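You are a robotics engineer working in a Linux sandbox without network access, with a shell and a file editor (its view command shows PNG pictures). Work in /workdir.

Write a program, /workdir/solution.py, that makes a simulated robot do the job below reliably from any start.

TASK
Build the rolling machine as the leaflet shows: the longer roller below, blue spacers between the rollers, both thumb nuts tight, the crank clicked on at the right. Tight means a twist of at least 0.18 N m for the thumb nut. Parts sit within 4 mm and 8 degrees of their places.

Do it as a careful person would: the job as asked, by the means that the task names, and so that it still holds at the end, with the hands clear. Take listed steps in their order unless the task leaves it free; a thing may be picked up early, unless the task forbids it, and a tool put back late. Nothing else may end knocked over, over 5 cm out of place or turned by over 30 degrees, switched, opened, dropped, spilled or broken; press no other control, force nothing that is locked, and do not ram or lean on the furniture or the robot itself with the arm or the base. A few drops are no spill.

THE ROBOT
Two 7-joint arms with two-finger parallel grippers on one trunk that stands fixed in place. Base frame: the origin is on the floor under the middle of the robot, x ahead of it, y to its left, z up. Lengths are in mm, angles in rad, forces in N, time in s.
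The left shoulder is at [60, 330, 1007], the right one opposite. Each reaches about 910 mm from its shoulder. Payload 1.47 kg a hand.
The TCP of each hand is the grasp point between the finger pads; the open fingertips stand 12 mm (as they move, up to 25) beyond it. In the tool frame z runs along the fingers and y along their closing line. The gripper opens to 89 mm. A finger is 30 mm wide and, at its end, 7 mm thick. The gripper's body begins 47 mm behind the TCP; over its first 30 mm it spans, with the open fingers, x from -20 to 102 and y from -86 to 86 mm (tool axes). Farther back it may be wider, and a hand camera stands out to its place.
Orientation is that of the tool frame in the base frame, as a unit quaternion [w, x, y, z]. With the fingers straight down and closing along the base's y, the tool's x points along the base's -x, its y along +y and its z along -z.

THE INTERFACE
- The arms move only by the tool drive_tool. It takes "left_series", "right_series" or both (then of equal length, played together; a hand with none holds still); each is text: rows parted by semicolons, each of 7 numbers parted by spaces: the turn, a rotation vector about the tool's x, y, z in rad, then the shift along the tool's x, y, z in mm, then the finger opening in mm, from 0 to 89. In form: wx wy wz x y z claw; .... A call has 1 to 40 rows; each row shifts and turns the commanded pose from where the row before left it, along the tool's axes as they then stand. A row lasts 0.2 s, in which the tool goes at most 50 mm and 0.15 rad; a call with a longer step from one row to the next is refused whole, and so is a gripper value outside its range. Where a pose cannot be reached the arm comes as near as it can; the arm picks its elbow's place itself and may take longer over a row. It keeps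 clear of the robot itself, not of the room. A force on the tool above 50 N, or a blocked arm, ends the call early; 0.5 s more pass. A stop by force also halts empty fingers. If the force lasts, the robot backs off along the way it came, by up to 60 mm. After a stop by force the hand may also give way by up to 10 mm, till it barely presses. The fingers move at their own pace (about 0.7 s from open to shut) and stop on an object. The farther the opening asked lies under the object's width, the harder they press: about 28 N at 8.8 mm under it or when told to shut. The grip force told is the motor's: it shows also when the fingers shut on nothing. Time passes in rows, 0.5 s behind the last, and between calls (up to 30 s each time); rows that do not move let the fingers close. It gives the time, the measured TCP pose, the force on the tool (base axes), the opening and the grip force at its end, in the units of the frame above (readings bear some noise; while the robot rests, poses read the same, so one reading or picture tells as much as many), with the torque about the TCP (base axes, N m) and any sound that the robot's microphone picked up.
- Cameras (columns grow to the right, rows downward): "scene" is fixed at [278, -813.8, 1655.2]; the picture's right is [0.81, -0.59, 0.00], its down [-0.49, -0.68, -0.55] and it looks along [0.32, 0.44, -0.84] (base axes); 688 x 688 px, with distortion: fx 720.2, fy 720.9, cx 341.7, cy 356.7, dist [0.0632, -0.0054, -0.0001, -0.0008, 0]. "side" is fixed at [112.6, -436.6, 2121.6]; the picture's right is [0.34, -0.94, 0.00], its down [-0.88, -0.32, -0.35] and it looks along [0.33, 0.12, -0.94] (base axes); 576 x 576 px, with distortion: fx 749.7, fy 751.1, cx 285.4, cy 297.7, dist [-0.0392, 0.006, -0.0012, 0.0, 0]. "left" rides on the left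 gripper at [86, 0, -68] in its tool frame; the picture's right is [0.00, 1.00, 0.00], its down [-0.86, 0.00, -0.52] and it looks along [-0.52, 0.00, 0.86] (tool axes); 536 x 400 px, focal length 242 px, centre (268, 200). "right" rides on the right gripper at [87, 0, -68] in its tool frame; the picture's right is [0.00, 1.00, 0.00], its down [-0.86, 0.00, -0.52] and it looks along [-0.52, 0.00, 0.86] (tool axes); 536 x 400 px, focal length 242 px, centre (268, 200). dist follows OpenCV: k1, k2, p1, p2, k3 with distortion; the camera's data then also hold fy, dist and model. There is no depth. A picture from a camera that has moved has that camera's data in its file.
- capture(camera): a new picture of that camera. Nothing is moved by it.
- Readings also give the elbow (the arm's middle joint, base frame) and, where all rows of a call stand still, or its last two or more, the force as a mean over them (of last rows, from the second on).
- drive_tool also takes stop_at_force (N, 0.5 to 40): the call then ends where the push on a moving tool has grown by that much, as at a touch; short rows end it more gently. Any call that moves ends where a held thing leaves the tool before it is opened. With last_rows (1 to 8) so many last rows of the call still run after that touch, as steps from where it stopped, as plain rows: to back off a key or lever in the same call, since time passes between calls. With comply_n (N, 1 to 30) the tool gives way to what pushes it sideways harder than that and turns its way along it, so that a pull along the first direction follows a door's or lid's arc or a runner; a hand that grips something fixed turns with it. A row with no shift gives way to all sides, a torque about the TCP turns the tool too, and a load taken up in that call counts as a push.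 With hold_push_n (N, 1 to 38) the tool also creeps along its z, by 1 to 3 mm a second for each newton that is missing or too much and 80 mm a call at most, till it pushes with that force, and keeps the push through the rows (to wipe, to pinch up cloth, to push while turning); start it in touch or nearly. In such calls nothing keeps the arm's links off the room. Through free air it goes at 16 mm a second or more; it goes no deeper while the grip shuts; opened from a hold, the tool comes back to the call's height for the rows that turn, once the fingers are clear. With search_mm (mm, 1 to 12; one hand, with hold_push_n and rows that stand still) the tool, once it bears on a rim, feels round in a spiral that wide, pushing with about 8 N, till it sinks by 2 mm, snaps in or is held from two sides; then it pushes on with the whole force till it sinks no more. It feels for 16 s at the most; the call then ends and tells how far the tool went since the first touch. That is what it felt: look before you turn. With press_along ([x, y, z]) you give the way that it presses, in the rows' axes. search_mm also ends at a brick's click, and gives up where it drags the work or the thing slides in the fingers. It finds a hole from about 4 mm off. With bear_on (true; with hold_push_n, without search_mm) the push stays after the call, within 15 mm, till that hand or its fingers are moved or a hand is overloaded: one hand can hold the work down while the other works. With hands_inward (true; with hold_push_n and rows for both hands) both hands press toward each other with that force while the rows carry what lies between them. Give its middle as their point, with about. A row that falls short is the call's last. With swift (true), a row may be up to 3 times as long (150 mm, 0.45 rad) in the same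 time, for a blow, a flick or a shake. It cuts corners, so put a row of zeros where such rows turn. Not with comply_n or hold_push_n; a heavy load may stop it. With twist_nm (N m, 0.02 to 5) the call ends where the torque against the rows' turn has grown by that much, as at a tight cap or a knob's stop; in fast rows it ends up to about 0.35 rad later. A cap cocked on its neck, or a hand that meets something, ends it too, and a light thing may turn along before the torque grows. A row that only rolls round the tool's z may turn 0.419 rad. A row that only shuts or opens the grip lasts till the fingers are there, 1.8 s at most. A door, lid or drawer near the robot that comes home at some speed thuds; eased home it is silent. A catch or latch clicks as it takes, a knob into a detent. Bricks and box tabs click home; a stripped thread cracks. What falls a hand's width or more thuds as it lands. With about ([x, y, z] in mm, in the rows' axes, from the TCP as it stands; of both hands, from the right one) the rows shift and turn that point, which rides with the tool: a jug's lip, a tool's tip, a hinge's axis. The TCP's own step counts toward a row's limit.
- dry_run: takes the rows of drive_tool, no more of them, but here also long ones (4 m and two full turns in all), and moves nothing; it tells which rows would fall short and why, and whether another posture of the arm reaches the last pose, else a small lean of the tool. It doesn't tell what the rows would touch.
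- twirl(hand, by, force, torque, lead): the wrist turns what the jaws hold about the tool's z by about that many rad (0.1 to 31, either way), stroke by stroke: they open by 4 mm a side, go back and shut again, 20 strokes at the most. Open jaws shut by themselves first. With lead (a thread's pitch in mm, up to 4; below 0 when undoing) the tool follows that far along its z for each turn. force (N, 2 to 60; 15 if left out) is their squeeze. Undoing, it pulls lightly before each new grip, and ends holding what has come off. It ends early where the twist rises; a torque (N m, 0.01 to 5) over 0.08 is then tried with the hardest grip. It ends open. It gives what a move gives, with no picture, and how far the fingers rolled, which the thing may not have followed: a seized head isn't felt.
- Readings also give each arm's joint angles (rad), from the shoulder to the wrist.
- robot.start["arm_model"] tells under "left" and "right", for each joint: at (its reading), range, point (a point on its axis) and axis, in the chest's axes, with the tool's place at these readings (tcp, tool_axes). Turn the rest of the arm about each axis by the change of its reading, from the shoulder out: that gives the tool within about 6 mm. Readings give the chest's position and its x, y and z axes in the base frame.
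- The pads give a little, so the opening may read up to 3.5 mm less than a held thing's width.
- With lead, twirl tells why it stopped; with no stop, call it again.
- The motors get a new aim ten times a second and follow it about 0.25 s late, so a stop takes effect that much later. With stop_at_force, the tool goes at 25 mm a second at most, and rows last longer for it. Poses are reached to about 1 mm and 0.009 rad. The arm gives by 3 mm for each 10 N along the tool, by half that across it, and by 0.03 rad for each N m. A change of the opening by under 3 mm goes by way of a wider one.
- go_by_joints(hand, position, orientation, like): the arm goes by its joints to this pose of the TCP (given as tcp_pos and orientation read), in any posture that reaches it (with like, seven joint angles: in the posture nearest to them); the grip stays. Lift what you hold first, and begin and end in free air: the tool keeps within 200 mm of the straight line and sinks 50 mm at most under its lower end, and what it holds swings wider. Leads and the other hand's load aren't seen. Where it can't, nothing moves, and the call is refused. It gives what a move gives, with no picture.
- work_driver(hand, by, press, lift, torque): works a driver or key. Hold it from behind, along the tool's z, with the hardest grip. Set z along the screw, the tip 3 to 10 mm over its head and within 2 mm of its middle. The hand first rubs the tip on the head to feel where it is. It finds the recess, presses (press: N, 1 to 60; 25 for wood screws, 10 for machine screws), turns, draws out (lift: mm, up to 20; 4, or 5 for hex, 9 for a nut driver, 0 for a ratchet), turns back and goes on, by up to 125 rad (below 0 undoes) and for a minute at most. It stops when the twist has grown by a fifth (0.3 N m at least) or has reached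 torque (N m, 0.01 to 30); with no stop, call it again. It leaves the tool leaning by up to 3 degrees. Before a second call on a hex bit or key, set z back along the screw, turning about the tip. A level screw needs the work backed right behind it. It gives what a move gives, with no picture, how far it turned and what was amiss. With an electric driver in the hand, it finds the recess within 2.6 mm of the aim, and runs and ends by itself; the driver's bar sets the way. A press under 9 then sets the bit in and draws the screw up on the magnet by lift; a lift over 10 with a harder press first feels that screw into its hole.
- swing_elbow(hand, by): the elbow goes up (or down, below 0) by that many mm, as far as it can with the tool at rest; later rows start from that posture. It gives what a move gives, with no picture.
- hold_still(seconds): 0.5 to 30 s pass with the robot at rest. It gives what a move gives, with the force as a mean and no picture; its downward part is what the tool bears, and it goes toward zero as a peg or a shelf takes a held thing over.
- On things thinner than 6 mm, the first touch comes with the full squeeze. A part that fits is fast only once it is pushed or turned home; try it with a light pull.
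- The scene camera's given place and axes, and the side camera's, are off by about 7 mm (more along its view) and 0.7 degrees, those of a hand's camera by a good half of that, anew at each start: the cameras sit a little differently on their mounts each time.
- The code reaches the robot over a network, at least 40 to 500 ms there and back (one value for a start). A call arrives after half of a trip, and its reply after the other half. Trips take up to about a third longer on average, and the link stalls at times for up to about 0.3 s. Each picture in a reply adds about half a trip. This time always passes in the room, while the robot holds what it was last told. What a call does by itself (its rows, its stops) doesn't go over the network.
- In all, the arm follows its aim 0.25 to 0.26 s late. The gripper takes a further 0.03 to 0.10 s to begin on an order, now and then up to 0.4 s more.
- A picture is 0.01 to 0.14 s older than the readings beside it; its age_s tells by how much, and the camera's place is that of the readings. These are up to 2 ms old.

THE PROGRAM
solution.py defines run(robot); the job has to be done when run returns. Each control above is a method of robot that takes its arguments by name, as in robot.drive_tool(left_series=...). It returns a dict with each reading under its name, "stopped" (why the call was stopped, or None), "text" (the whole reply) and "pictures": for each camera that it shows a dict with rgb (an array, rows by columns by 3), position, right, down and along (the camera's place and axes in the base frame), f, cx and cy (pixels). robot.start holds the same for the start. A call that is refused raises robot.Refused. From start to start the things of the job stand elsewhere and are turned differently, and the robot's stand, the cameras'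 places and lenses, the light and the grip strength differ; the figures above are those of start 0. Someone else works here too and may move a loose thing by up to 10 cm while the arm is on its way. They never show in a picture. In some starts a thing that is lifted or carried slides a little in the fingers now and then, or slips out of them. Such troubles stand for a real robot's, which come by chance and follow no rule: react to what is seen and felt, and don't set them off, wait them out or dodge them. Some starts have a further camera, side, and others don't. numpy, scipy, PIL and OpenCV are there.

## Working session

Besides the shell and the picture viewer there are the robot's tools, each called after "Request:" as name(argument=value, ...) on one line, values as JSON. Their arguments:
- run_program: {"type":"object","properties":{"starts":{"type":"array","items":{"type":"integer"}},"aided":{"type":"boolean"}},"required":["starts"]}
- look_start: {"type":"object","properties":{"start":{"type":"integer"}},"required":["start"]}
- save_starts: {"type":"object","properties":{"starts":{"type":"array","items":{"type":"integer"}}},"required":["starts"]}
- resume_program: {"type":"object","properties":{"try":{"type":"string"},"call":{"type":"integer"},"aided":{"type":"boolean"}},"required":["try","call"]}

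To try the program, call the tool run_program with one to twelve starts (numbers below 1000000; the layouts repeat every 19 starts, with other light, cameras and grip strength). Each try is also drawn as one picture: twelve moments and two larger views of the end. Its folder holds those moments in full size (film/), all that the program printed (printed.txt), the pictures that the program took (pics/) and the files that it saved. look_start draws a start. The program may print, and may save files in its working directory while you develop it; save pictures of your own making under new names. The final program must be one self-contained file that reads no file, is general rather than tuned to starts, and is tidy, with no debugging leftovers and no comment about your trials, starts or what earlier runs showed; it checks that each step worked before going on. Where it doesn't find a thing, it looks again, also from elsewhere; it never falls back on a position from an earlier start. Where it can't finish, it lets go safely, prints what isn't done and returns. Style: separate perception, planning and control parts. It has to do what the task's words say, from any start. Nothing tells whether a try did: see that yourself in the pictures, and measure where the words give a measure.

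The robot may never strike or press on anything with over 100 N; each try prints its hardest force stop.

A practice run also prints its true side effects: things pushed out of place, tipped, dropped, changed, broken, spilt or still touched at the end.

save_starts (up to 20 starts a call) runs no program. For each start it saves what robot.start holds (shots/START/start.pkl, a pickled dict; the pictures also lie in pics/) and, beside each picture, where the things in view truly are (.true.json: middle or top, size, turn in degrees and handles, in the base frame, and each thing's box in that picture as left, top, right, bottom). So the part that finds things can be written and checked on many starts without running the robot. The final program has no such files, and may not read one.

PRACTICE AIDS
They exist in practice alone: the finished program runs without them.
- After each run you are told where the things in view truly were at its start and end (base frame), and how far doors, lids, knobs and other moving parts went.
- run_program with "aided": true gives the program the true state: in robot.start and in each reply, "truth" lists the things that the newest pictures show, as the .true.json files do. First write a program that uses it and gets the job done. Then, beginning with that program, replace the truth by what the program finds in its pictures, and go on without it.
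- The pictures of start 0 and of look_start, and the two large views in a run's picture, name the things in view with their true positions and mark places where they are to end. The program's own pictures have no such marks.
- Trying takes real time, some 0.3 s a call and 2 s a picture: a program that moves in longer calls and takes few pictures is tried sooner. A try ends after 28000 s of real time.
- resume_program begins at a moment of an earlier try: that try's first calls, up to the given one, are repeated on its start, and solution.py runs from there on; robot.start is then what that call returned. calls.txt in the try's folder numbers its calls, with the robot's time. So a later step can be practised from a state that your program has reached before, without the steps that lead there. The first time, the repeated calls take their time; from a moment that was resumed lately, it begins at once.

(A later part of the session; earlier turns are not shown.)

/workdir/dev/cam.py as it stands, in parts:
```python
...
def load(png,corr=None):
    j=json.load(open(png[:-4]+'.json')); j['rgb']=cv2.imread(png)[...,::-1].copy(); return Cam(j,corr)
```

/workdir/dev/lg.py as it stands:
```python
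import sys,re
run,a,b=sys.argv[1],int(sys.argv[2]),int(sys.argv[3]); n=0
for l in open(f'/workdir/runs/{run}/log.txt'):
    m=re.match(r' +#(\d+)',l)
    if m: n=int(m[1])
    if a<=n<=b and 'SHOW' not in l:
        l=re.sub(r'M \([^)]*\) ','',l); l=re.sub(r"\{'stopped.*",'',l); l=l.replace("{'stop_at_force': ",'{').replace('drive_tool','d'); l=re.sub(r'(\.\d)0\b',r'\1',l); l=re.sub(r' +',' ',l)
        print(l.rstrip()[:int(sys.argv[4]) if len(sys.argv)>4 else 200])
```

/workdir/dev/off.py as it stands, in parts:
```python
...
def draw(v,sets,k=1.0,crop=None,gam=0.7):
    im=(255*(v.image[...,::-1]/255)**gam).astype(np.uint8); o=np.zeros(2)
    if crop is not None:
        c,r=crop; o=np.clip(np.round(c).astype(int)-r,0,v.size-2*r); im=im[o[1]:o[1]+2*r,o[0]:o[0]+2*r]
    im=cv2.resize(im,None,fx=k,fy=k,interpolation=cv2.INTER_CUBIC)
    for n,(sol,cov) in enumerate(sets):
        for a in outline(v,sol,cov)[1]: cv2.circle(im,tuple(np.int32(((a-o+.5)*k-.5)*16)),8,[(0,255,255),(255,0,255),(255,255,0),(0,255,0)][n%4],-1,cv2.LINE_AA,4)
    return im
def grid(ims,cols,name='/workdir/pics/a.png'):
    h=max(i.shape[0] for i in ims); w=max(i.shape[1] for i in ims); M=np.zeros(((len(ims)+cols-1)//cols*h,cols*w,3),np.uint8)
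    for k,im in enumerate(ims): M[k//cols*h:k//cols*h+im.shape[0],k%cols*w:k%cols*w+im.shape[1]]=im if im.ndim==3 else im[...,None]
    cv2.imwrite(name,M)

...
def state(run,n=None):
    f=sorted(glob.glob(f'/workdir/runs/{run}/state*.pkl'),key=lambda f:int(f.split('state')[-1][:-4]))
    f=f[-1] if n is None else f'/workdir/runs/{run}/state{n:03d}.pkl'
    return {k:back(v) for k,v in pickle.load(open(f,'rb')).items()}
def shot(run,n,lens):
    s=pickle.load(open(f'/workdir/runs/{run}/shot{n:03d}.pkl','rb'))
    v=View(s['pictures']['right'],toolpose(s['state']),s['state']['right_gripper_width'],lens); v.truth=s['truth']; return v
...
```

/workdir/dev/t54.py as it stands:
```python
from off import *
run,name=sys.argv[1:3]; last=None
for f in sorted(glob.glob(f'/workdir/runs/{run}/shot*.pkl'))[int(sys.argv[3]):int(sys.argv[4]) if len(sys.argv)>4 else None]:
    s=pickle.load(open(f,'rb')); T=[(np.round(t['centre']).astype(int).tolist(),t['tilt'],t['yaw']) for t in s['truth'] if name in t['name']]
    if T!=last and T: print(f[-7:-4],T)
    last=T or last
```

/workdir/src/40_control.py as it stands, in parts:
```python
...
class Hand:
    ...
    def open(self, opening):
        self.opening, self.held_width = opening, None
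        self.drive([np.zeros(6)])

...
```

```bash
cd /workdir && python3 dev/lg.py 020_start1 410 440 210; echo; sed -n 795,822p runs/020_start10/log.txt | sed -E 's/M \([^)]*\) //; s/ +/ /g' | cut -c1-200
```

```text
 #410 d 9 {8.0} t 1009.8 (525.9 -299.4 812.7) F (0.2 -0.2 0.9) w 37.1 0.0 q [-0.4 0.4 0.9 2.5 -1.8 1.2 2.6]
 #411 SHOT 87
 seen thumb nut 0.91 0.81 <[0.4 0.4 0.1] [0. 0. 0.]>
 #412 d 5 {8.0} t 1013.0 (551.0 -322.6 791.8) F (-0.3 -0.4 0.1) w 37.1 0.0 q [-0.5 0.5 0.8 2.4 -1.9 1.2 2.6]
 #413 SHOT 88
 seen thumb nut 0.66 0.85 <[ 0. -0.1 0.1] [0. 0. 0.]>
 #414 d 1 {8.0} t 1015.0 (554.3 -326.9 788.9) F (-0.4 0.1 0.3) w 37.1 0.0 q [-0.5 0.5 0.8 2.4 -1.9 1.2 2.6]
 #415 d 3 {5} t 1016.8 (567.7 -340.9 776.2) F (-0.1 0.0 0.8) w 37.1 0.0 q [-0.5 0.6 0.7 2.3 -2. 1.2 2.6]
 #416 d 1 {8.0} t 1017.9 (569.2 -340.7 776.5) F (0.3 0.6 -0.4) w 37.1 0.0 q [-0.5 0.6 0.7 2.3 -2. 1.2 2.6]
 #417 d 1 {8.0} t 1019.8 (569.3 -341.3 774.3) F (-0.7 -0.2 -0.4) w 37.1 0.0 q [-0.5 0.6 0.7 2.3 -2. 1.1 2.6]
 #418 d 1 t 1021.1 (569.4 -341.2 774.6) F (0.1 0.7 0.7) w 27.7 27.5 q [-0.5 0.6 0.7 2.3 -2. 1.1 2.6]
 gripped 27.7 <[ 1. 0.4 -1.3] [0.1 0.4 0.2]>
 #419 d 8 {12} t 1024.8 (526.9 -298.8 812.4) F (-0.1 -0.4 0.0) w 27.7 27.6 q [-0.5 0.4 0.9 2.5 -1.8 1.2 2.6]
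 #420 d 6 {8.0} t 1028.1 (527.2 -298.7 870.9) F (-0.5 -0.3 0.4) w 27.7 27.9 q [-0.5 0.1 0.9 2.5 -1.6 1. 2.4]
 #421 d 17 t 1033.8 (536.6 -548.2 829.4) F (0.4 -0.6 0.3) w 27.7 27.8 q [-0.8 1.5 0.3 0.5 -2.6 -1.6 1.1] {'right hand out of reach, approached as far as the arm can': 'row 17 (row 17: joint 6 at its end (1 is a
 #422 d 12 {8.0} t 1039.3 (535.9 -547.0 939.9) F (0.7 0.7 0.1) w 27.7 27.6 q [-1. 1.3 0.9 0.5 -3. -1.7 1.4]
 #423 d 5 t 1042.2 (512.6 -398.7 1070.2) F (-0.2 0.0 0.1) w 27.7 27.8 q [-1.2 0.7 0.9 1.4 -2.6 -1.3 1.4]
 #424 go_by_joints REFUSED it found no way there; nothing moved
 #425 go_by_joints REFUSED it found no way there; nothing moved
 #426 go_by_joints REFUSED it found no way there; nothing moved
 #427 go_by_joints REFUSED it found no way there; nothing moved
 #428 d 40 t 1046.3 (512.4 -410.3 997.8) F (0.2 0.1 -0.2) w 27.7 27.7 q [-0.9 1.1 1. 1. -3.1 -1.7 1.4] {'right hand out of reach, approached as far as the arm can': 'row 4 (row 4: joint 5, 6 at its end (1 is at
 #429 d 9 t 1047.4 (512.6 -409.4 997.9) F (0.0 -0.3 0.1) w 27.7 28.0 q [-0.9 1.1 1. 1. -3.1 -1.7 1.4] {'right hand out of reach, approached as far as the arm can': 'row 1 (row 1: joint 5, 6 at its end (1 is at 
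 #430 d 26 {8.0} t 1054.4 (525.9 -494.9 878.2) F (0.6 0.2 0.2) w 27.7 27.7 q [-0.9 1.4 0.8 0.7 -3. -1.7 1.2] {'right hand out of reach, approached as far as the arm can': 'row 16 (row 16: joint 5, 6 at its end 
 #431 d 11 {8.0} t 1055.9 (526.1 -500.3 869.5) F (-0.7 0.2 0.4) w 27.7 28.5 q [-0.9 1.4 0.8 0.6 -3. -1.6 1.2] {'right hand out of reach, approached as far as the arm can': 'row 2 (row 2: joint 5, 6 at its end (
 #432 d 10 {8.0} t 1057.4 (526.0 -506.0 861.1) F (0.0 -0.4 0.4) w 27.7 27.7 q [-0.9 1.4 0.8 0.6 -3. -1.7 1.2] {'right hand out of reach, approached as far as the arm can': 'row 2 (row 2: joint 5, 6 at its end (
MISHAP thumb nut -1 the arm doesn't get there
 #433 d 4 {15} t 1060.1 (525.6 -494.5 893.7) F (-0.9 1.1 -0.8) w 27.7 27.2 q [-0.9 1.3 0.8 0.7 -3. -1.6 1.2]
 #434 d 40 t 1061.2 (525.8 -494.4 891.9) F (0.4 0.3 0.1) w 27.7 27.7 q [-0.9 1.4 0.8 0.7 -3. -1.7 1.2] {'right hand out of reach, approached as far as the arm can': 'row 1 (row 1: joint 5, 6 at its end (1 is at
 #435 d 7 t 1062.3 (524.9 -493.5 892.2) F (0.5 -0.5 0.6) w 27.7 27.4 q [-0.9 1.3 0.8 0.7 -3. -1.7 1.2] {'right hand out of reach, approached as far as the arm can': 'row 1 (row 1: joint 5, 6 at its end (1 is at
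 #436 d 5 {8.0} t 1064.7 (523.2 -492.5 920.7) F (0.1 0.5 -0.2) w 27.7 28.7 q [-0.9 1.3 0.9 0.7 -3.1 -1.6 1.3] {'right hand out of reach, approached as far as the arm can': 'row 4 (row 4: joint 5, 6 at its end (
 #437 d 4 t 1067.1 (512.7 -400.4 1068.3) F (-1.4 -0.1 -0.3) w 27.7 27.9 q [-1. 0.8 0.8 1.1 -2.7 -1.6 1.3]
 #438 go_by_joints REFUSED it found no way there; nothing moved
 #439 go_by_joints REFUSED it found no way there; nothing moved
 #440 go_by_joints REFUSED it found no way there; nothing moved

 #564 drive_tool 2 {'stop_at_force': 8.0} t 1381.20 (452.40 -354.30 812.80) F (-0.30 -1.00 -0.30) w 37.70 0.00 q [ 2.1 -0.9 -2.2 3. 0.1 -1.4 -0.8] 
 #565 SHOT 129
 seen thumb nut 0.81 0.90 <[ 0.3 -0.1 0.1] [0. 0. 0.]>
 SHOW 60
 #566 drive_tool 4 {'stop_at_force': 8.0} t 1384.10 (486.20 -354.10 791.30) F (-0.20 -0.50 0.60) w 37.70 0.10 q [ 2.1 -1. -2.3 2.8 0.1 -1.4 -0.8] 
 #567 SHOT 130
 seen thumb nut 0.72 0.90 <[0.1 0. 0.1] [0. 0. 0.]>
 SHOW 61
 #568 drive_tool 1 {'stop_at_force': 8.0} t 1385.90 (491.50 -353.90 789.00) F (0.00 0.00 -0.20) w 37.70 0.00 q [ 2.1 -1. -2.3 2.8 0.1 -1.3 -0.8] 
 #569 drive_tool 1 {'stop_at_force': 8.0} t 1386.80 (491.10 -353.90 789.20) F (0.60 0.40 0.40) w 37.70 0.10 q [ 2.1 -1. -2.3 2.8 0.1 -1.3 -0.8] 
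 #570 drive_tool 3 {'stop_at_force': 5} t 1388.50 (511.00 -354.00 776.60) F (-0.30 0.50 1.00) w 37.70 0.10 q [ 2.2 -1. -2.3 2.7 0.1 -1.3 -0.8] 
 #571 drive_tool 1 {'stop_at_force': 8.0} t 1389.40 (511.30 -353.70 775.70) F (0.30 0.00 0.00) w 37.70 0.10 q [ 2.2 -1. -2.3 2.7 0.1 -1.3 -0.8] 
 #572 drive_tool 1 t 1390.60 (511.40 -353.90 775.60) F (0.00 0.60 0.00) w 27.60 28.10 q [ 2.2 -1. -2.3 2.7 0.1 -1.3 -0.8] 
 gripped 27.60 <[ 0.3 -0. -0.2] [-0.2 -0.2 0.1]>
 #573 drive_tool 7 {'stop_at_force': 12} t 1394.20 (452.00 -353.60 812.50) F (1.30 0.00 -0.10) w 27.60 28.10 q [ 2.1 -0.9 -2.2 3. 0.1 -1.4 -0.8] 
 #574 drive_tool 2 {'stop_at_force': 8.0} t 1395.70 (451.80 -353.90 831.00) F (1.10 -0.40 0.20) w 27.60 27.60 q [ 2. -0.8 -2.1 3. 0.1 -1.3 -0.7] 
 #575 drive_tool 20 t 1400.40 (527.20 -540.20 902.00) F (0.30 -0.30 -0.30) w 27.60 27.90 q [ 3.1 -1.1 -3.1 0.9 2.2 -1.7 -0.9] {'right hand out of reach, approached as far as the arm can': 'row 16 (row
 #576 drive_tool 4 {'stop_at_force': 8.0} t 1402.90 (525.60 -539.10 922.40) F (0.40 -0.10 -0.60) w 27.60 27.40 q [ 3.1 -1.1 -3. 1. 2.2 -1.7 -0.9] {'right hand out of reach, approached as far as the ar
 #577 drive_tool 5 t 1403.80 (521.10 -534.50 930.50) F (0.60 -0.40 0.10) w 27.60 27.70 q [ 3.1 -1. -3. 1. 2.2 -1.7 -0.9] {'right hand out of reach, approached as far as the arm can': 'row 1 (row 1: jo
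 #578 go_by_joints REFUSED it found no way there; nothing moved
 #579 go_by_joints REFUSED it found no way there; nothing moved
 #580 go_by_joints REFUSED it found no way there; nothing moved
 #581 go_by_joints REFUSED it found no way there; nothing moved
 #582 drive_tool 5 t 1405.80 (520.60 -536.30 929.40) F (0.70 -0.20 0.20) w 27.60 28.60 q [ 3.1 -1. -3. 1. 2.2 -1.7 -0.9] {'right hand out of reach, approached as far as the arm can': 'row 1 (row 1: jo
 #583 drive_tool 16 {'stop_at_force': 8.0} t 1406.70 (520.50 -537.40 925.40) F (0.40 0.20 0.30) w 27.60 28.10 q [ 3. -1. -3. 1. 2.2 -1.7 -0.9] {'right hand out of reach, approached as far as the arm c
 #584 drive_tool 15 {'stop_at_force': 8.0} t 1407.70 (520.40 -537.80 922.50) F (0.10 -0.40 -0.20) w 27.60 27.80 q [ 3. -1. -3. 1. 2.2 -1.7 -0.9] {'right hand out of reach, approached as far as the arm
 #585 drive_tool 15 {'stop_at_force': 8.0} t 1408.80 (520.70 -537.70 920.30) F (0.30 0.80 0.30) w 27.60 27.80 q [ 3. -1.1 -3. 1. 2.2 -1.7 -0.9] {'right hand out of reach, approached as far as the arm 
MISHAP thumb nut -1 the arm doesn't get there
```

```bash
cd /workdir && grep -n "STEP (crank" runs/020_start10/log.txt; awk '/STEP \(crank/{f=1} f' runs/020_start10/log.txt | grep -v SHOW | sed -E 's/M \([^)]*\) //; s/ +/ /g; s/ q \[.*//' | cut -c1-220 | grep -A4 -E "gripped|survey" | head -60; cat dev/off.py | head -60; ls shots | head -40
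```

```text
1049:STEP (crank 0)
survey ((crank <[ 459.1 -558.2 750.9] [ 24. -116.9 -118. ]> 0.57) (crank <[506.1 155.9 739.9] [ -0. -0. -98.6]> 0.46))
 plan crank <[ 459.1 -558.2 750.9] [ 24. -116.9 -118. ]> <[ 404.8 -537.9 768.9] [112.6 -78.6 58.6]> 17.58 33.58 <[ 557.3 -587.3 742.4] [ 8.5 -16.9 -131.9]> <[ 554.6 -586.2 739.9] [ -0. 0. -132.8]>
 #803 drive_tool 11 t 1833.20 (404.90 -538.10 837.90) F (0.00 0.10 0.20) w 33.40 0.10
 #804 drive_tool 11 {'stop_at_force': 8.0} t 1838.80 (405.00 -539.30 939.80) F (-0.70 -0.30 0.50) w 33.40 0.10
 #805 drive_tool 4 t 1840.30 (460.00 -451.20 1070.10) F (0.00 0.70 -0.40) w 33.40 0.00
--
 gripped 17.80 <[-0.6 0.2 0.2] [ 0.1 -0.4 -0.1]>
 #817 drive_tool 3 {'stop_at_force': 12} t 1857.00 (405.40 -537.60 793.40) F (0.10 0.80 -0.40) w 17.80 27.70
 #818 drive_tool 4 {'stop_at_force': 8.0} t 1859.30 (404.80 -537.70 832.00) F (0.20 -0.40 -0.10) w 17.80 28.30
 #819 drive_tool 11 t 1862.30 (536.60 -626.80 847.60) F (0.30 -0.50 0.20) w 17.80 27.70
 #820 drive_tool 4 {'stop_at_force': 8.0} t 1864.70 (535.20 -625.70 807.30) F (0.30 -0.50 -0.60) w 17.80 28.30
--
survey ((crank <[ 574.8 -617.1 750.9] [ 4.7 126.3 -126.4]> 0.56) (crank <[516.1 144.7 747.4] [ -0. -0. -109.]> 0.34))
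 plan crank <[ 574.8 -617.1 750.9] [ 4.7 126.3 -126.4]> <[ 530. -653.3 770.4] [-102.1 -99.9 -42.3]> 17.58 33.58 <[ 533.7 -621.4 742.4] [-13.9 -7.4 61.4]> <[ 529.6 -618.9 739.9] [-0. -0. 61.7]>
 #859 drive_tool 13 t 1985.80 (527.70 -652.90 840.80) F (0.00 0.10 0.30) w 34.10 0.20
 #860 SHOT 155
 seen crank 0.78 0.93 <[ 0.8 0.1 -0.4] [ 0. 0.1 -0. ]>
--
 gripped 18.10 <[ 0.4 0.4 -0. ] [ 0.1 -0.2 0.4]>
 #869 drive_tool 3 {'stop_at_force': 12} t 1998.10 (529.10 -653.00 794.50) F (-0.80 -0.30 -0.50) w 18.10 27.90
 #870 drive_tool 4 {'stop_at_force': 8.0} t 2000.50 (529.20 -653.10 833.30) F (0.20 -0.60 -0.80) w 18.10 27.60
 #871 drive_tool 19 t 2005.30 (564.10 -588.40 846.90) F (-0.40 -0.80 -0.80) w 18.10 28.00
 #872 drive_tool 4 {'stop_at_force': 8.0} t 2007.50 (565.30 -587.50 808.60) F (0.30 -0.30 0.80) w 18.10 27.20
--
survey ((crank <[511.9 156.7 739.9] [ -0. -0. -105.7]> 0.47))
 plan crank <[511.9 156.7 739.9] [ -0. -0. -105.7]> <[511.9 156.7 766.8] [143.5 108.7 0. ]> 22.00 38.00 <[ 554.3 -585.9 739.9] [ -0. -0. -135.7]> <[ 554.3 -585.9 739.9] [ -0. -0. -135.7]>
 #918 drive_tool 17 t 2132.00 (514.30 156.40 836.40) F (1.20 0.10 1.00) w 38.60 0.00
 #919 SHOT 170
 seen crank 0.21 0.31 <[ 1. -0.2 -0.1] [ 0. 0. -7.9]>
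--
survey ((crank <[506.5 147. 747.4] [ -0. -0. -97.]> 0.40))
 plan crank <[506.5 147. 747.4] [ -0. -0. -97.]> <[506.5 147. 774.3] [134.9 119.2 0. ]> 22.00 38.00 <[ 558.8 -591.9 739.9] [ -0. -0. -157.]> <[ 558.8 -591.9 739.9] [ -0. -0. -157.]>
 #935 drive_tool 16 t 2192.30 (504.70 147.80 845.90) F (1.00 -0.40 0.50) w 37.70 0.00
 #936 SHOT 178
 seen crank 0.21 0.56 <[4.3 2. 0.1] [0. 0. 2.4]>
--
survey ((crank <[505. 155.4 739.9] [ -0. -0. -97.6]> 0.46))
 plan crank <[505. 155.4 739.9] [ -0. -0. -97.6]> <[505. 155.4 766.8] [135.4 118.6 0. ]> 22.00 38.00 <[ 558.9 -592.1 739.9] [ -0. -0. -157.6]> <[ 558.9 -592.1 739.9] [ -0. -0. -157.6]>
 #952 drive_tool 16 t 2251.70 (505.80 155.20 836.00) F (0.30 -0.70 0.40) w 37.40 0.10
 #953 SHOT 186
 seen crank 0.22 0.34 <[-3.5 4.1 0.1] [ 0. 0. -7.8]>
--
survey ((crank <[516.1 145.6 747.4] [ -0. -0. -108.3]> 0.31))
 plan crank <[516.1 145.6 747.4] [ -0. -0. -108.3]> <[516.1 145.6 774.4] [ 105.4 -145.9 -0. ]> 22.00 38.00 <[ 525.1 -615.1 739.9] [ 0. 0. 41.7]> <[ 525.1 -615.1 739.9] [ 0. 0. 41.7]>
 #973 drive_tool 15 t 2319.40 (515.20 145.30 843.80) F (0.40 -0.70 -0.70) w 37.60 0.10
 #974 SHOT 194
 seen crank 0.23 0.78 <[ 4.1 -1. -0.1] [0. 0. 2.6]>
--
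 gripped 24.00 <[ 0.4 -0.3 1.2] [ 0.2 -0.3 0.5]>
 #983 drive_tool 3 {'stop_at_force': 12} t 2331.50 (515.60 142.40 799.30) F (-0.20 0.90 -3.70) w 24.00 27.70
 #984 drive_tool 4 {'stop_at_force': 8.0} t 2333.60 (515.20 142.40 830.80) F (0.60 -0.40 -3.50) w 24.00 27.90
 #985 drive_tool 23 t 2339.00 (525.60 -616.80 844.50) F (0.30 0.00 -2.00) w 24.00 27.90
 #986 drive_tool 6 {'stop_at_force': 8.0} t 2341.90 (525.80 -615.20 800.80) F (-0.30 -0.40 6.50) w 0.10 22.50
--
survey ()
 #1003 drive_tool 13 t 2380.40 (535.50 -429.50 952.70) F (-1.00 -0.20 0.70) w 88.90 0.00
 #1004 SHOT 203
 #1005 drive_tool 13 t 2384.10 (508.70 -394.80 957.20) F (0.30 0.10 0.20) w 88.90 0.10
 #1006 SHOT 204
--
import sys,glob,pickle,time
sys.path.insert(0,'/workdir/dev')
import numpy as np
np.set_printoptions(suppress=True,linewidth=200,precision=2)
for f in sorted(glob.glob('/workdir/src/*.py')): exec(compile(open(f).read(),f,'exec'))
def toolpose(st,h='right'):
    q=st[h+'_orientation']; return pose(st[h+'_tcp_pos'],Rotation.from_quat([q[1],q[2],q[3],q[0]]).as_matrix())
def views(path,lens):
    S=pickle.load(open(path,'rb'))
    return [View(s['pictures']['right'],toolpose(s['state']),s['state']['right_gripper_width'],lens) for s in S],S
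def draw(v,sets,k=1.0,crop=None,gam=0.7):
    im=(255*(v.image[...,::-1]/255)**gam).astype(np.uint8); o=np.zeros(2)
    if crop is not None:
        c,r=crop; o=np.clip(np.round(c).astype(int)-r,0,v.size-2*r); im=im[o[1]:o[1]+2*r,o[0]:o[0]+2*r]
    im=cv2.resize(im,None,fx=k,fy=k,interpolation=cv2.INTER_CUBIC)
    for n,(sol,cov) in enumerate(sets):
        for a in outline(v,sol,cov)[1]: cv2.circle(im,tuple(np.int32(((a-o+.5)*k-.5)*16)),8,[(0,255,255),(255,0,255),(255,255,0),(0,255,0)][n%4],-1,cv2.LINE_AA,4)
    return im
def grid(ims,cols,name='/workdir/pics/a.png'):
    h=max(i.shape[0] for i in ims); w=max(i.shape[1] for i in ims); M=np.zeros(((len(ims)+cols-1)//cols*h,cols*w,3),np.uint8)
    for k,im in enumerate(ims): M[k//cols*h:k//cols*h+im.shape[0],k%cols*w:k%cols*w+im.shape[1]]=im if im.ndim==3 else im[...,None]
    cv2.imwrite(name,M)

def note(*a): pass
def show(*a): pass
def back(v):
    if isinstance(v, list): return [back(x) for x in v]
    if isinstance(v, tuple) and len(v) == 3 and isinstance(v[0], str) and v[0] == '@':
        o = object.__new__(globals()[v[1]]); o.__dict__.update({k: back(x) for k, x in v[2].items()}); return o
    return v
def state(run,n=None):
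    f=sorted(glob.glob(f'/workdir/runs/{run}/state*.pkl'),key=lambda f:int(f.split('state')[-1][:-4]))
    f=f[-1] if n is None else f'/workdir/runs/{run}/state{n:03d}.pkl'
    return {k:back(v) for k,v in pickle.load(open(f,'rb')).items()}
def shot(run,n,lens):
    s=pickle.load(open(f'/workdir/runs/{run}/shot{n:03d}.pkl','rb'))
    v=View(s['pictures']['right'],toolpose(s['state']),s['state']['right_gripper_width'],lens); v.truth=s['truth']; return v
def tp(t):
    n={'gap spacer':'spacer'}.get(t['name'],t['name']); c=np.array(t['centre'])
    if n=='crank': a=np.radians(t['yaw']); return n,pose(c-21*np.array([np.cos(a),np.sin(a),1]),turn(Z,t['yaw']))
    if 'roller' in n: R=turn(Z,t['yaw']+180); return n,pose(c+(R[:,1]*9.5 if 'drive' in n else 0),R)
    return n,pose(c-[0,0,t['size'][2]/2],turn(Z,t['yaw']+90))
0
1
10
11
12
13
14
15
16
17
18
2
3
4
5
6
7
8
9
```

```bash
cd /workdir && awk '/STEP \(crank/{f=1} f' runs/020_start10/log.txt | grep -vE "^ +#|SHOW" | cut -c1-230 | head -30; python3 dev/lg.py 020_start10 817 832 200;  python3 dev/lg.py 020_start10 869 885 200; python3 - <<'E'
import json,glob,numpy as np
for s in range(19):
    T={}
    for f in glob.glob(f'/workdir/shots/{s}/pics/*.true.json')+glob.glob(f'/workdir/shots/{s}/*.true.json'):
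        d=json.load(open(f)); d=d if isinstance(d,list) else d.get('things',d)
        for t in d: T[(t['name'],tuple(np.round(t.get('centre',t.get('top')))))]=t
    if s==0: print([ (k[0],list(t)) for k,t in T.items()][:3])
    fr=[t for k,t in T.items() if 'frame' in k[0]][0]; c=np.array(fr['centre'])
    own=['spacer','gap spacer','pressure block','thumb nut','crank']
    rel=[(k[0],np.array(k[1])-c) for k in T]
    o=np.array([r for n,r in rel if any(w in n for w in own)])
    print(s,c.round(),'own small x',o[:,0].min().round(),o[:,0].max().round(),'y',o[:,1].min().round(),o[:,1].max().round(),'| others y>250',sorted([(int(r[1]),n) for n,r in rel if r[1]>250])[:4])
E
```

```text
STEP (crank 0)
MISHAP crank 0 none is known that can be taken
survey ((crank <[ 459.1 -558.2  750.9] [  24.  -116.9 -118. ]> 0.57) (crank <[506.1 155.9 739.9] [ -0.   -0.  -98.6]> 0.46))
  plan crank <[ 459.1 -558.2  750.9] [  24.  -116.9 -118. ]> <[ 404.8 -537.9  768.9] [112.6 -78.6  58.6]> 17.58 33.58 <[ 557.3 -587.3  742.4] [   8.5  -16.9 -131.9]> <[ 554.6 -586.2  739.9] [  -0.     0.  -132.8]>
  seen crank 0.85 0.92 <[ 0.6 -0.1 -0.9] [ 0.1 -1.3 -0. ]>
  seen crank 0.72 0.93 <[-0.  -0.1 -0.1] [-0.   0.1 -0. ]>
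  gripped 17.80 <[-0.6  0.2  0.2] [ 0.1 -0.4 -0.1]>
  laid 12.53
  inspected <[ 554.6 -586.2  739.9] [  -0.     0.  -132.8]> <[ 540.  -651.1  750.9] [-84.6 -38.3  42.7]> 0.10
  plan crank <[ 554.6 -586.2  739.9] [  -0.     0.  -132.8]> <[ 560.4 -580.   770.7] [  54.9 -125.6   22.7]> 22 40
  seen crank 0.23 0.93 <[16.2  1.2  0. ] [ 0.  -0.  25.6]>
  plan crank <[ 544.5 -598.9  739.9] [  -0.     0.  -107.2]> <[ 544.5 -598.9  766.8] [144.9 106.8   0. ]> 22.00 38.00 <[ 554.7 -586.3  739.9] [  -0.     0.  -137.2]> <[ 554.7 -586.3  739.9] [  -0.     0.  -137.2]>
  seen crank 0.18 0.76 <[-3.5 -1.7  0. ] [ 0. -0.  2.]>
  plan crank <[506.1 155.9 739.9] [ -0.   -0.  -98.6]> <[506.1 155.9 766.8] [136.4 117.4   0. ]> 22.00 38.00 <[ 559.1 -592.4  739.9] [  -0.    -0.  -158.6]> <[ 559.1 -592.4  739.9] [  -0.    -0.  -158.6]>
  seen crank 0.22 0.33 <[-4.8  2.1 -0. ] [ 0.   0.  -6.4]>
MISHAP crank 0 none is known that can be taken
survey ((crank <[ 574.8 -617.1  750.9] [   4.7  126.3 -126.4]> 0.56) (crank <[516.1 144.7 747.4] [  -0.   -0. -109.]> 0.34))
  plan crank <[ 574.8 -617.1  750.9] [   4.7  126.3 -126.4]> <[ 530.  -653.3  770.4] [-102.1  -99.9  -42.3]> 17.58 33.58 <[ 533.7 -621.4  742.4] [-13.9  -7.4  61.4]> <[ 529.6 -618.9  739.9] [-0.  -0.  61.7]>
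  seen crank 0.78 0.93 <[ 0.8  0.1 -0.4] [ 0.   0.1 -0. ]>
  seen crank 0.75 0.94 <[-0.1  0.   0.5] [-0. -0.  0.]>
  gripped 18.10 <[ 0.4  0.4 -0. ] [ 0.1 -0.2  0.4]>
  laid 10.15
  inspected <[ 529.6 -618.9  739.9] [-0.  -0.  61.7]> <[ 536.3 -619.4  751. ] [82.2 41.7 37.3]> 0.15
  plan crank <[ 529.6 -618.9  739.9] [-0.  -0.  61.7]> <[ 525.6 -626.4  770.7] [-127.3  -76.1  -52.7]> 22 40
  seen crank 0.02 0.35 <[-1.4 -0.7  0. ] [ 0.   0.  -7.1]>
  plan crank <[516.1 144.7 747.4] [  -0.   -0. -109.]> <[516.1 144.7 774.3] [146.6 104.5   0. ]> 22.00 38.00 <[ 555.2 -586.8  739.9] [  -0.   -0. -139.]> <[ 555.2 -586.8  739.9] [  -0.   -0. -139.]>
  seen crank 0.29 0.63 <[0.5 3.4 0. ] [0.  0.  1.3]>
  seen crank 0.32 0.54 <[-1.9  0.6  0.1] [ 0.   0.  -0.6]>
MISHAP crank 0 the hand met something
survey ((crank <[511.9 156.7 739.9] [  -0.    -0.  -105.7]> 0.47))
 #817 d 3 {12} t 1857.0 (405.4 -537.6 793.4) F (0.1 0.8 -0.4) w 17.8 27.7 q [-0.2 0.1 -0.1 2.7 -1.9 0.8 2.8] {'hardest press of base, trunk or arm so far': '66 N', 'stops so far': 24}
 #818 d 4 {8.0} t 1859.3 (404.8 -537.7 832.0) F (0.2 -0.4 -0.1) w 17.8 28.3 q [-0.2 -0. -0.1 2.7 -1.8 0.8 2.6] {'hardest press of base, trunk or arm so far': '66 N', 'stops so far': 24}
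 #819 d 11 t 1862.3 (536.6 -626.8 847.6) F (0.3 -0.5 0.2) w 17.8 27.7 q [-0.5 0.7 -0.1 1.3 0.1 1.4 0.1] {'hardest press of base, trunk or arm so far': '66 N', 'stops so far': 24}
 #820 d 4 {8.0} t 1864.7 (535.2 -625.7 807.3) F (0.3 -0.5 -0.6) w 17.8 28.3 q [-0.5 0.8 -0.1 1.4 0.1 1.4 0.1] {'hardest press of base, trunk or arm so far': '66 N', 'stops so far': 24}
 #821 d 1 {8.0} t 1865.7 (536.1 -625.7 808.7) F (0.0 0.2 0.1) w 17.8 27.5 q [-0.5 0.8 -0.1 1.4 0.1 1.4 0.1] {'hardest press of base, trunk or arm so far': '66 N', 'stops so far': 24}
 #822 d 1 {8.0} t 1866.7 (535.0 -625.9 808.3) F (1.0 0.9 -0.4) w 17.8 28.2 q [-0.5 0.8 -0.1 1.4 0.1 1.4 0.1] {'hardest press of base, trunk or arm so far': '66 N', 'stops so far': 24}
 #823 d 17 {4} t 1869.3 (535.2 -626.2 796.1) F (0.0 0.4 0.3) w 17.8 28.1 q [-0.5 0.8 -0.1 1.4 0.1 1.3 0.1] stopped in row 9 (right hand): the force on the tool changed by as much as was asked; the com
 #824 d 11 {6} t 1870.7 (535.2 -626.4 795.9) F (-0.3 -0.1 -0.2) w 17.8 27.6 q [-0.5 0.8 -0.1 1.4 0.1 1.3 0.1] stopped in row 4 (right hand): the force on the tool changed by as much as was asked; the 
 laid 12.53
 #825 d 1 t 1871.9 (534.9 -625.5 796.1) F (0.3 -1.5 -0.2) w 23.4 0.1 q [-0.5 0.8 -0.1 1.4 0.1 1.3 0.1] {'hardest press of base, trunk or arm so far': '66 N', 'stops so far': 24}
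 #826 d 3 {15} t 1873.7 (535.1 -625.6 823.3) F (0.5 0.4 0.4) w 23.4 0.1 q [-0.5 0.7 -0.1 1.4 0.1 1.4 0.1] {'hardest press of base, trunk or arm so far': '66 N', 'stops so far': 24}
 #827 d 7 t 1876.0 (540.7 -618.7 816.3) F (-0.2 0.9 -0.4) w 88.3 0.0 q [-0.4 0.5 -0.2 1.8 0.2 0.9 0.8] {'hardest press of base, trunk or arm so far': '66 N', 'stops so far': 24}
 #828 SHOT 142
 #829 d 8 t 1879.0 (511.9 -571.7 820.6) F (0.1 -0.6 -0.1) w 88.3 0.1 q [ 0.1 0.3 -0.7 2.4 -0.6 -0. 0.9] {'hardest press of base, trunk or arm so far': '66 N', 'stops so far': 24}
 #830 d 2 {8.0} t 1880.3 (511.2 -572.4 807.4) F (0.1 -0.4 -0.1) w 88.3 0.1 q [ 0.2 0.3 -0.7 2.4 -0.6 -0.1 1. ] {'hardest press of base, trunk or arm so far': '66 N', 'stops so far': 24}
 #831 SHOT 143
 #832 d 2 {8.0} t 1881.9 (511.1 -572.6 821.4) F (0.7 0.0 1.4) w 88.3 0.1 q [ 0.1 0.3 -0.7 2.5 -0.6 -0. 0.9] {'hardest press of base, trunk or arm so far': '66 N', 'stops so far': 24}
 #869 d 3 {12} t 1998.1 (529.1 -653.0 794.5) F (-0.8 -0.3 -0.5) w 18.1 27.9 q [-1.1 1.1 0.5 1. 0.2 1.6 -2.3] {'hardest press of base, trunk or arm so far': '66 N', 'stops so far': 24}
 #870 d 4 {8.0} t 2000.5 (529.2 -653.1 833.3) F (0.2 -0.6 -0.8) w 18.1 27.6 q [-1.1 1. 0.5 1. 0.2 1.7 -2.3] {'hardest press of base, trunk or arm so far': '66 N', 'stops so far': 24}
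 #871 d 19 t 2005.3 (564.1 -588.4 846.9) F (-0.4 -0.8 -0.8) w 18.1 28.0 q [-0.5 1. -0. 0.9 0.1 1.8 0. ] {'hardest press of base, trunk or arm so far': '66 N', 'stops so far': 24}
 #872 d 4 {8.0} t 2007.5 (565.3 -587.5 808.6) F (0.3 -0.3 0.8) w 18.1 27.2 q [-0.5 1. -0. 0.9 0.1 1.7 0. ] {'hardest press of base, trunk or arm so far': '66 N', 'stops so far': 24}
 #873 d 1 {8.0} t 2008.5 (564.2 -588.1 808.0) F (0.0 -0.2 -1.2) w 18.1 27.6 q [-0.5 1. -0. 0.9 0.1 1.7 0. ] {'hardest press of base, trunk or arm so far': '66 N', 'stops so far': 24}
 #874 d 1 {8.0} t 2009.5 (564.2 -587.9 807.7) F (0.9 0.3 -1.2) w 18.1 27.9 q [-0.5 1. -0. 1. 0. 1.7 0. ] {'hardest press of base, trunk or arm so far': '66 N', 'stops so far': 24}
 #875 d 17 {4} t 2011.8 (564.9 -588.6 798.1) F (-0.5 0.1 0.9) w 18.1 28.0 q [-0.5 1. -0. 1. 0. 1.7 0. ] stopped in row 8 (right hand): the force on the tool changed by as much as was asked; the comman
 #876 d 12 {6} t 2013.3 (565.1 -588.6 798.1) F (1.3 0.4 1.1) w 18.1 27.6 q [-0.5 1. -0. 1. 0. 1.7 0. ] stopped in row 4 (right hand): the force on the tool changed by as much as was asked; the command
 laid 10.15
 #877 d 1 t 2014.5 (565.1 -588.6 798.0) F (-0.7 -0.2 -0.8) w 23.5 0.0 q [-0.5 1. -0. 1. 0. 1.7 0. ] {'hardest press of base, trunk or arm so far': '66 N', 'stops so far': 24}
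 #878 d 3 {15} t 2016.2 (564.6 -587.4 823.7) F (1.2 0.4 0.2) w 23.5 0.2 q [-0.5 1. -0. 0.9 0.1 1.7 0. ] {'hardest press of base, trunk or arm so far': '66 N', 'stops so far': 24}
 #879 d 9 t 2019.0 (538.3 -617.6 816.3) F (0.0 0.0 -0.3) w 88.4 0.0 q [-0.4 0.5 -0.2 1.8 0.2 0.9 0.8] {'hardest press of base, trunk or arm so far': '66 N', 'stops so far': 24}
 #880 SHOT 157
 #881 d 8 t 2021.8 (510.3 -571.6 821.2) F (-0.3 -0.3 0.0) w 88.4 0.0 q [ 0.1 0.3 -0.7 2.4 -0.7 -0. 1. ] {'hardest press of base, trunk or arm so far': '66 N', 'stops so far': 24}
 #882 d 2 {8.0} t 2023.1 (509.6 -571.7 806.8) F (0.4 0.3 -0.3) w 88.4 0.0 q [ 0.1 0.3 -0.7 2.4 -0.7 -0.1 1. ] {'hardest press of base, trunk or arm so far': '66 N', 'stops so far': 24}
 #883 SHOT 158
 #884 d 2 {8.0} t 2024.8 (509.7 -572.3 820.1) F (0.0 0.0 -0.4) w 88.4 0.1 q [ 0.1 0.3 -0.7 2.5 -0.7 -0. 1. ] {'hardest press of base, trunk or arm so far': '66 N', 'stops so far': 24}
 #885 d 8 t 2027.2 (556.0 -601.2 816.0) F (0.7 -0.2 -0.3) w 88.4 0.0 q [-0.7 0.6 0.2 1.7 -0.2 1. -0.3] {'hardest press of base, trunk or arm so far': '66 N', 'stops so far': 24}
[('drive roller', ['name', 'centre', 'size', 'yaw', 'tilt', 'foot_top_z', 'box']), ('plain roller', ['name', 'centre', 'size', 'yaw', 'tilt', 'foot_top_z', 'box']), ('bridge plate', ['name', 'centre', 'size', 'yaw', 'tilt', 'foot_top_z', 'box'])]Traceback (most recent call last):
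  File "<stdin>", line 8, in <module>
IndexError: list index out of range
```

```bash
cd /workdir && python3 dev/t54.py 020_start10 crank 138 170 2>/dev/null || python3 t54.py 020_start10 crank 138 170; python3 - <<'E'
exec(open('/workdir/dev/off.py').read())
S=state('020_start10'); 
ims=[]
for n in (141,142,143,144,156,157,158,159):
    v=shot('020_start10',n,S['lens']); ims.append(draw(v,[],k=0.7))
grid(ims,4)
E
```

```text
138 [([433, -545, 750], 90, -161.0)]
142 [([554, -637, 750], 90, 179.0)]
157 [([568, -619, 752], 105, 57.0)]
```

View /workdir/pics/a.png

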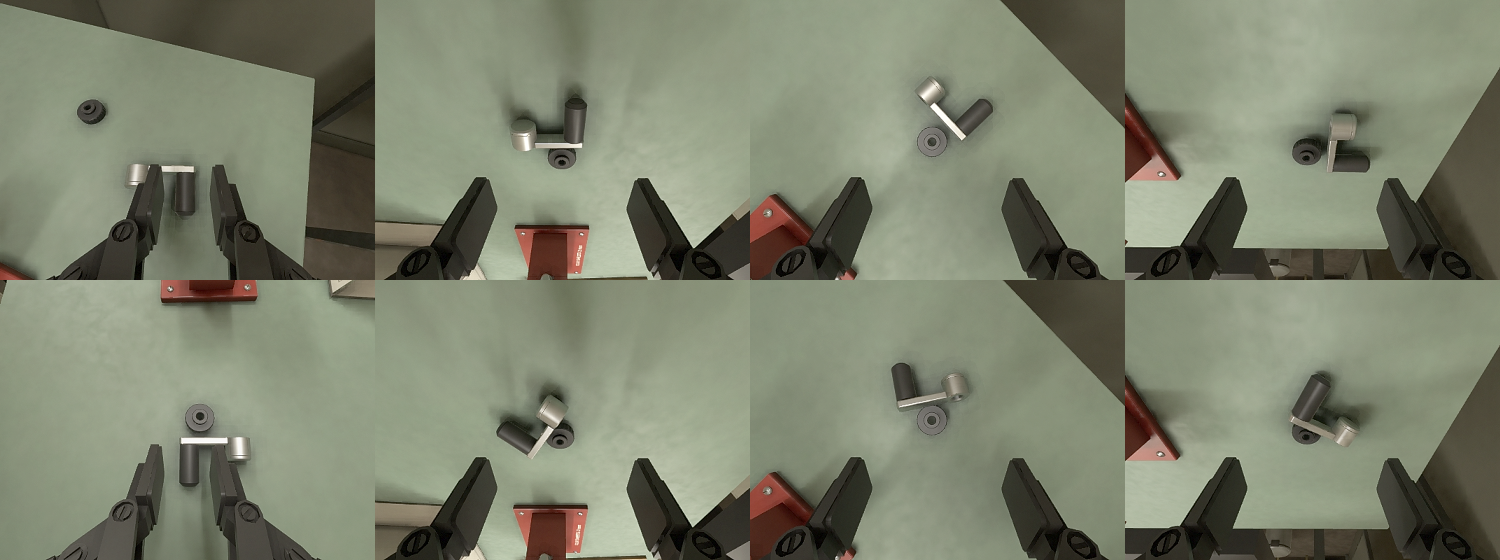

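```bash
cd /workdir && python3 - <<'E'
import json,glob,numpy as np,pickle
for s in range(19):
    T={}
    for f in glob.glob(f'/workdir/shots/{s}/pics/*.true.json')+glob.glob(f'/workdir/shots/{s}/*.true.json'):
        d=json.load(open(f)); d=d if isinstance(d,list) else d.get('things',d)
        for t in d: T[(t['name'],tuple(np.round(t.get('centre',t.get('top')))))]=t
    if s==0: print(sorted({k[0] for k in T}))
    fr=[t for k,t in T.items() if 'frame' in k[0] or 'machine' in k[0] or 'stand' in k[0]]
    own=['spacer','gap spacer','pressure block','thumb nut','crank']
    o=np.array([k[1] for k in T if any(w in k[0] for w in own)])
    print(s,[(t['name'],np.round(t['centre'])) for t in fr][:1],'own small x',o[:,0].min().round(),o[:,0].max().round(),'y',o[:,1].min().round(),o[:,1].max().round(),'| long',[(int(k[1][0]),int(k[1][1])) for k in T if 'roller' in k[0] or 'plate' in k[0]])
E
grep -h "^frame" runs/01[4-8]*/log.txt runs/020*/log.txt | awk '{print $2,$3,$4}' | sort | uniq | head -40
```

```text
['bridge plate', 'chimney', 'crank', 'drive roller', 'feed plate', 'gap spacer', 'parts rack', 'plain roller', 'pressure block', 'roof spot', 'thumb nut']
0 [] own small x 428.0 770.0 y -659.0 -472.0 | long [(466, -67), (537, -72), (614, -89), (707, -109)]
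1 [] own small x 407.0 765.0 y -602.0 -356.0 | long [(503, -32), (573, -34), (651, -47), (745, -62)]
2 [] own small x 313.0 521.0 y -571.0 -258.0 | long [(329, -52), (395, -27), (472, -10), (565, 12)]
3 [] own small x 343.0 692.0 y -544.0 -420.0 | long [(436, -70), (500, -42), (576, -20), (668, 6)]
4 [] own small x 493.0 780.0 y -592.0 -349.0 | long [(533, 8), (603, 19), (682, 21), (777, 23)]
5 [] own small x 388.0 759.0 y -625.0 -375.0 | long [(487, -126), (551, -96), (627, -73), (718, -45)]
6 [] own small x 352.0 620.0 y -522.0 -242.0 | long [(444, -39), (512, -22), (591, -14), (685, -4)]
7 [] own small x 339.0 671.0 y -554.0 -388.0 | long [(427, 15), (497, 5), (573, -16), (664, -41)]
8 [] own small x 324.0 640.0 y -536.0 -414.0 | long [(424, -29), (493, -14), (572, -8), (667, 0)]
9 [] own small x 342.0 561.0 y -568.0 -154.0 | long [(390, 3), (459, 18), (538, 25), (633, 32)]
10 [] own small x 351.0 734.0 y -652.0 -287.0 | long [(363, -144), (431, -124), (509, -113), (603, -100)]
11 [] own small x 291.0 573.0 y -630.0 -239.0 | long [(371, -117), (439, -97), (517, -84), (611, -70)]
12 [] own small x 387.0 726.0 y -635.0 -252.0 | long [(460, -108), (531, -99), (610, -100), (705, -100)]
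13 [] own small x 354.0 725.0 y -579.0 -275.0 | long [(427, 28), (496, 12), (570, -16), (658, -50)]
14 [] own small x 459.0 699.0 y -574.0 -354.0 | long [(486, -83), (556, -83), (635, -93), (729, -105)]
15 [] own small x 392.0 619.0 y -584.0 -367.0 | long [(426, -85), (489, -54), (564, -28), (654, 2)]
16 [] own small x 335.0 553.0 y -557.0 -321.0 | long [(372, -47), (443, -46), (522, -56), (616, -67)]
17 [] own small x 407.0 739.0 y -581.0 -240.0 | long [(411, -63), (482, -65), (560, -78), (653, -94)]
18 [] own small x 358.0 699.0 y -563.0 -319.0 | long [(430, -16), (500, -26), (576, -47), (668, -72)]
<[ 509.3 -299.7
<[ 509.4 -249.3
<[ 509.5 -250.3
<[ 510.8 -249.8
<[ 510.9 -249.
<[ 558.9 -249.8
<[ 558.9 -250.9
<[ 559. -249.6
<[ 559.3 -300.4
<[ 559.3 -350.8
<[ 559.5 -300.6
<[ 559.7 -248.9
<[ 559.7 -249.3
<[ 560. -249.3
<[ 560.5 -250.6
<[ 560.7 -249.3
<[ 560.7 -301.2
<[ 560.8 -250.
<[ 560.9 -300.1
<[ 608.8 -249.5
<[ 608.9 -249.6
<[ 609. -300.9
<[ 609.4 -298.9
<[ 609.6 -301.
<[ 609.7 -301.2
<[ 610.7 -300.1
<[ 610.9 -299.3
<[ 611.1 -299.5
<[ 611.2 -300.6
<[ 611.6 -300.3
<[ 659.7 -249.1
<[ 661.2 -249.8
```

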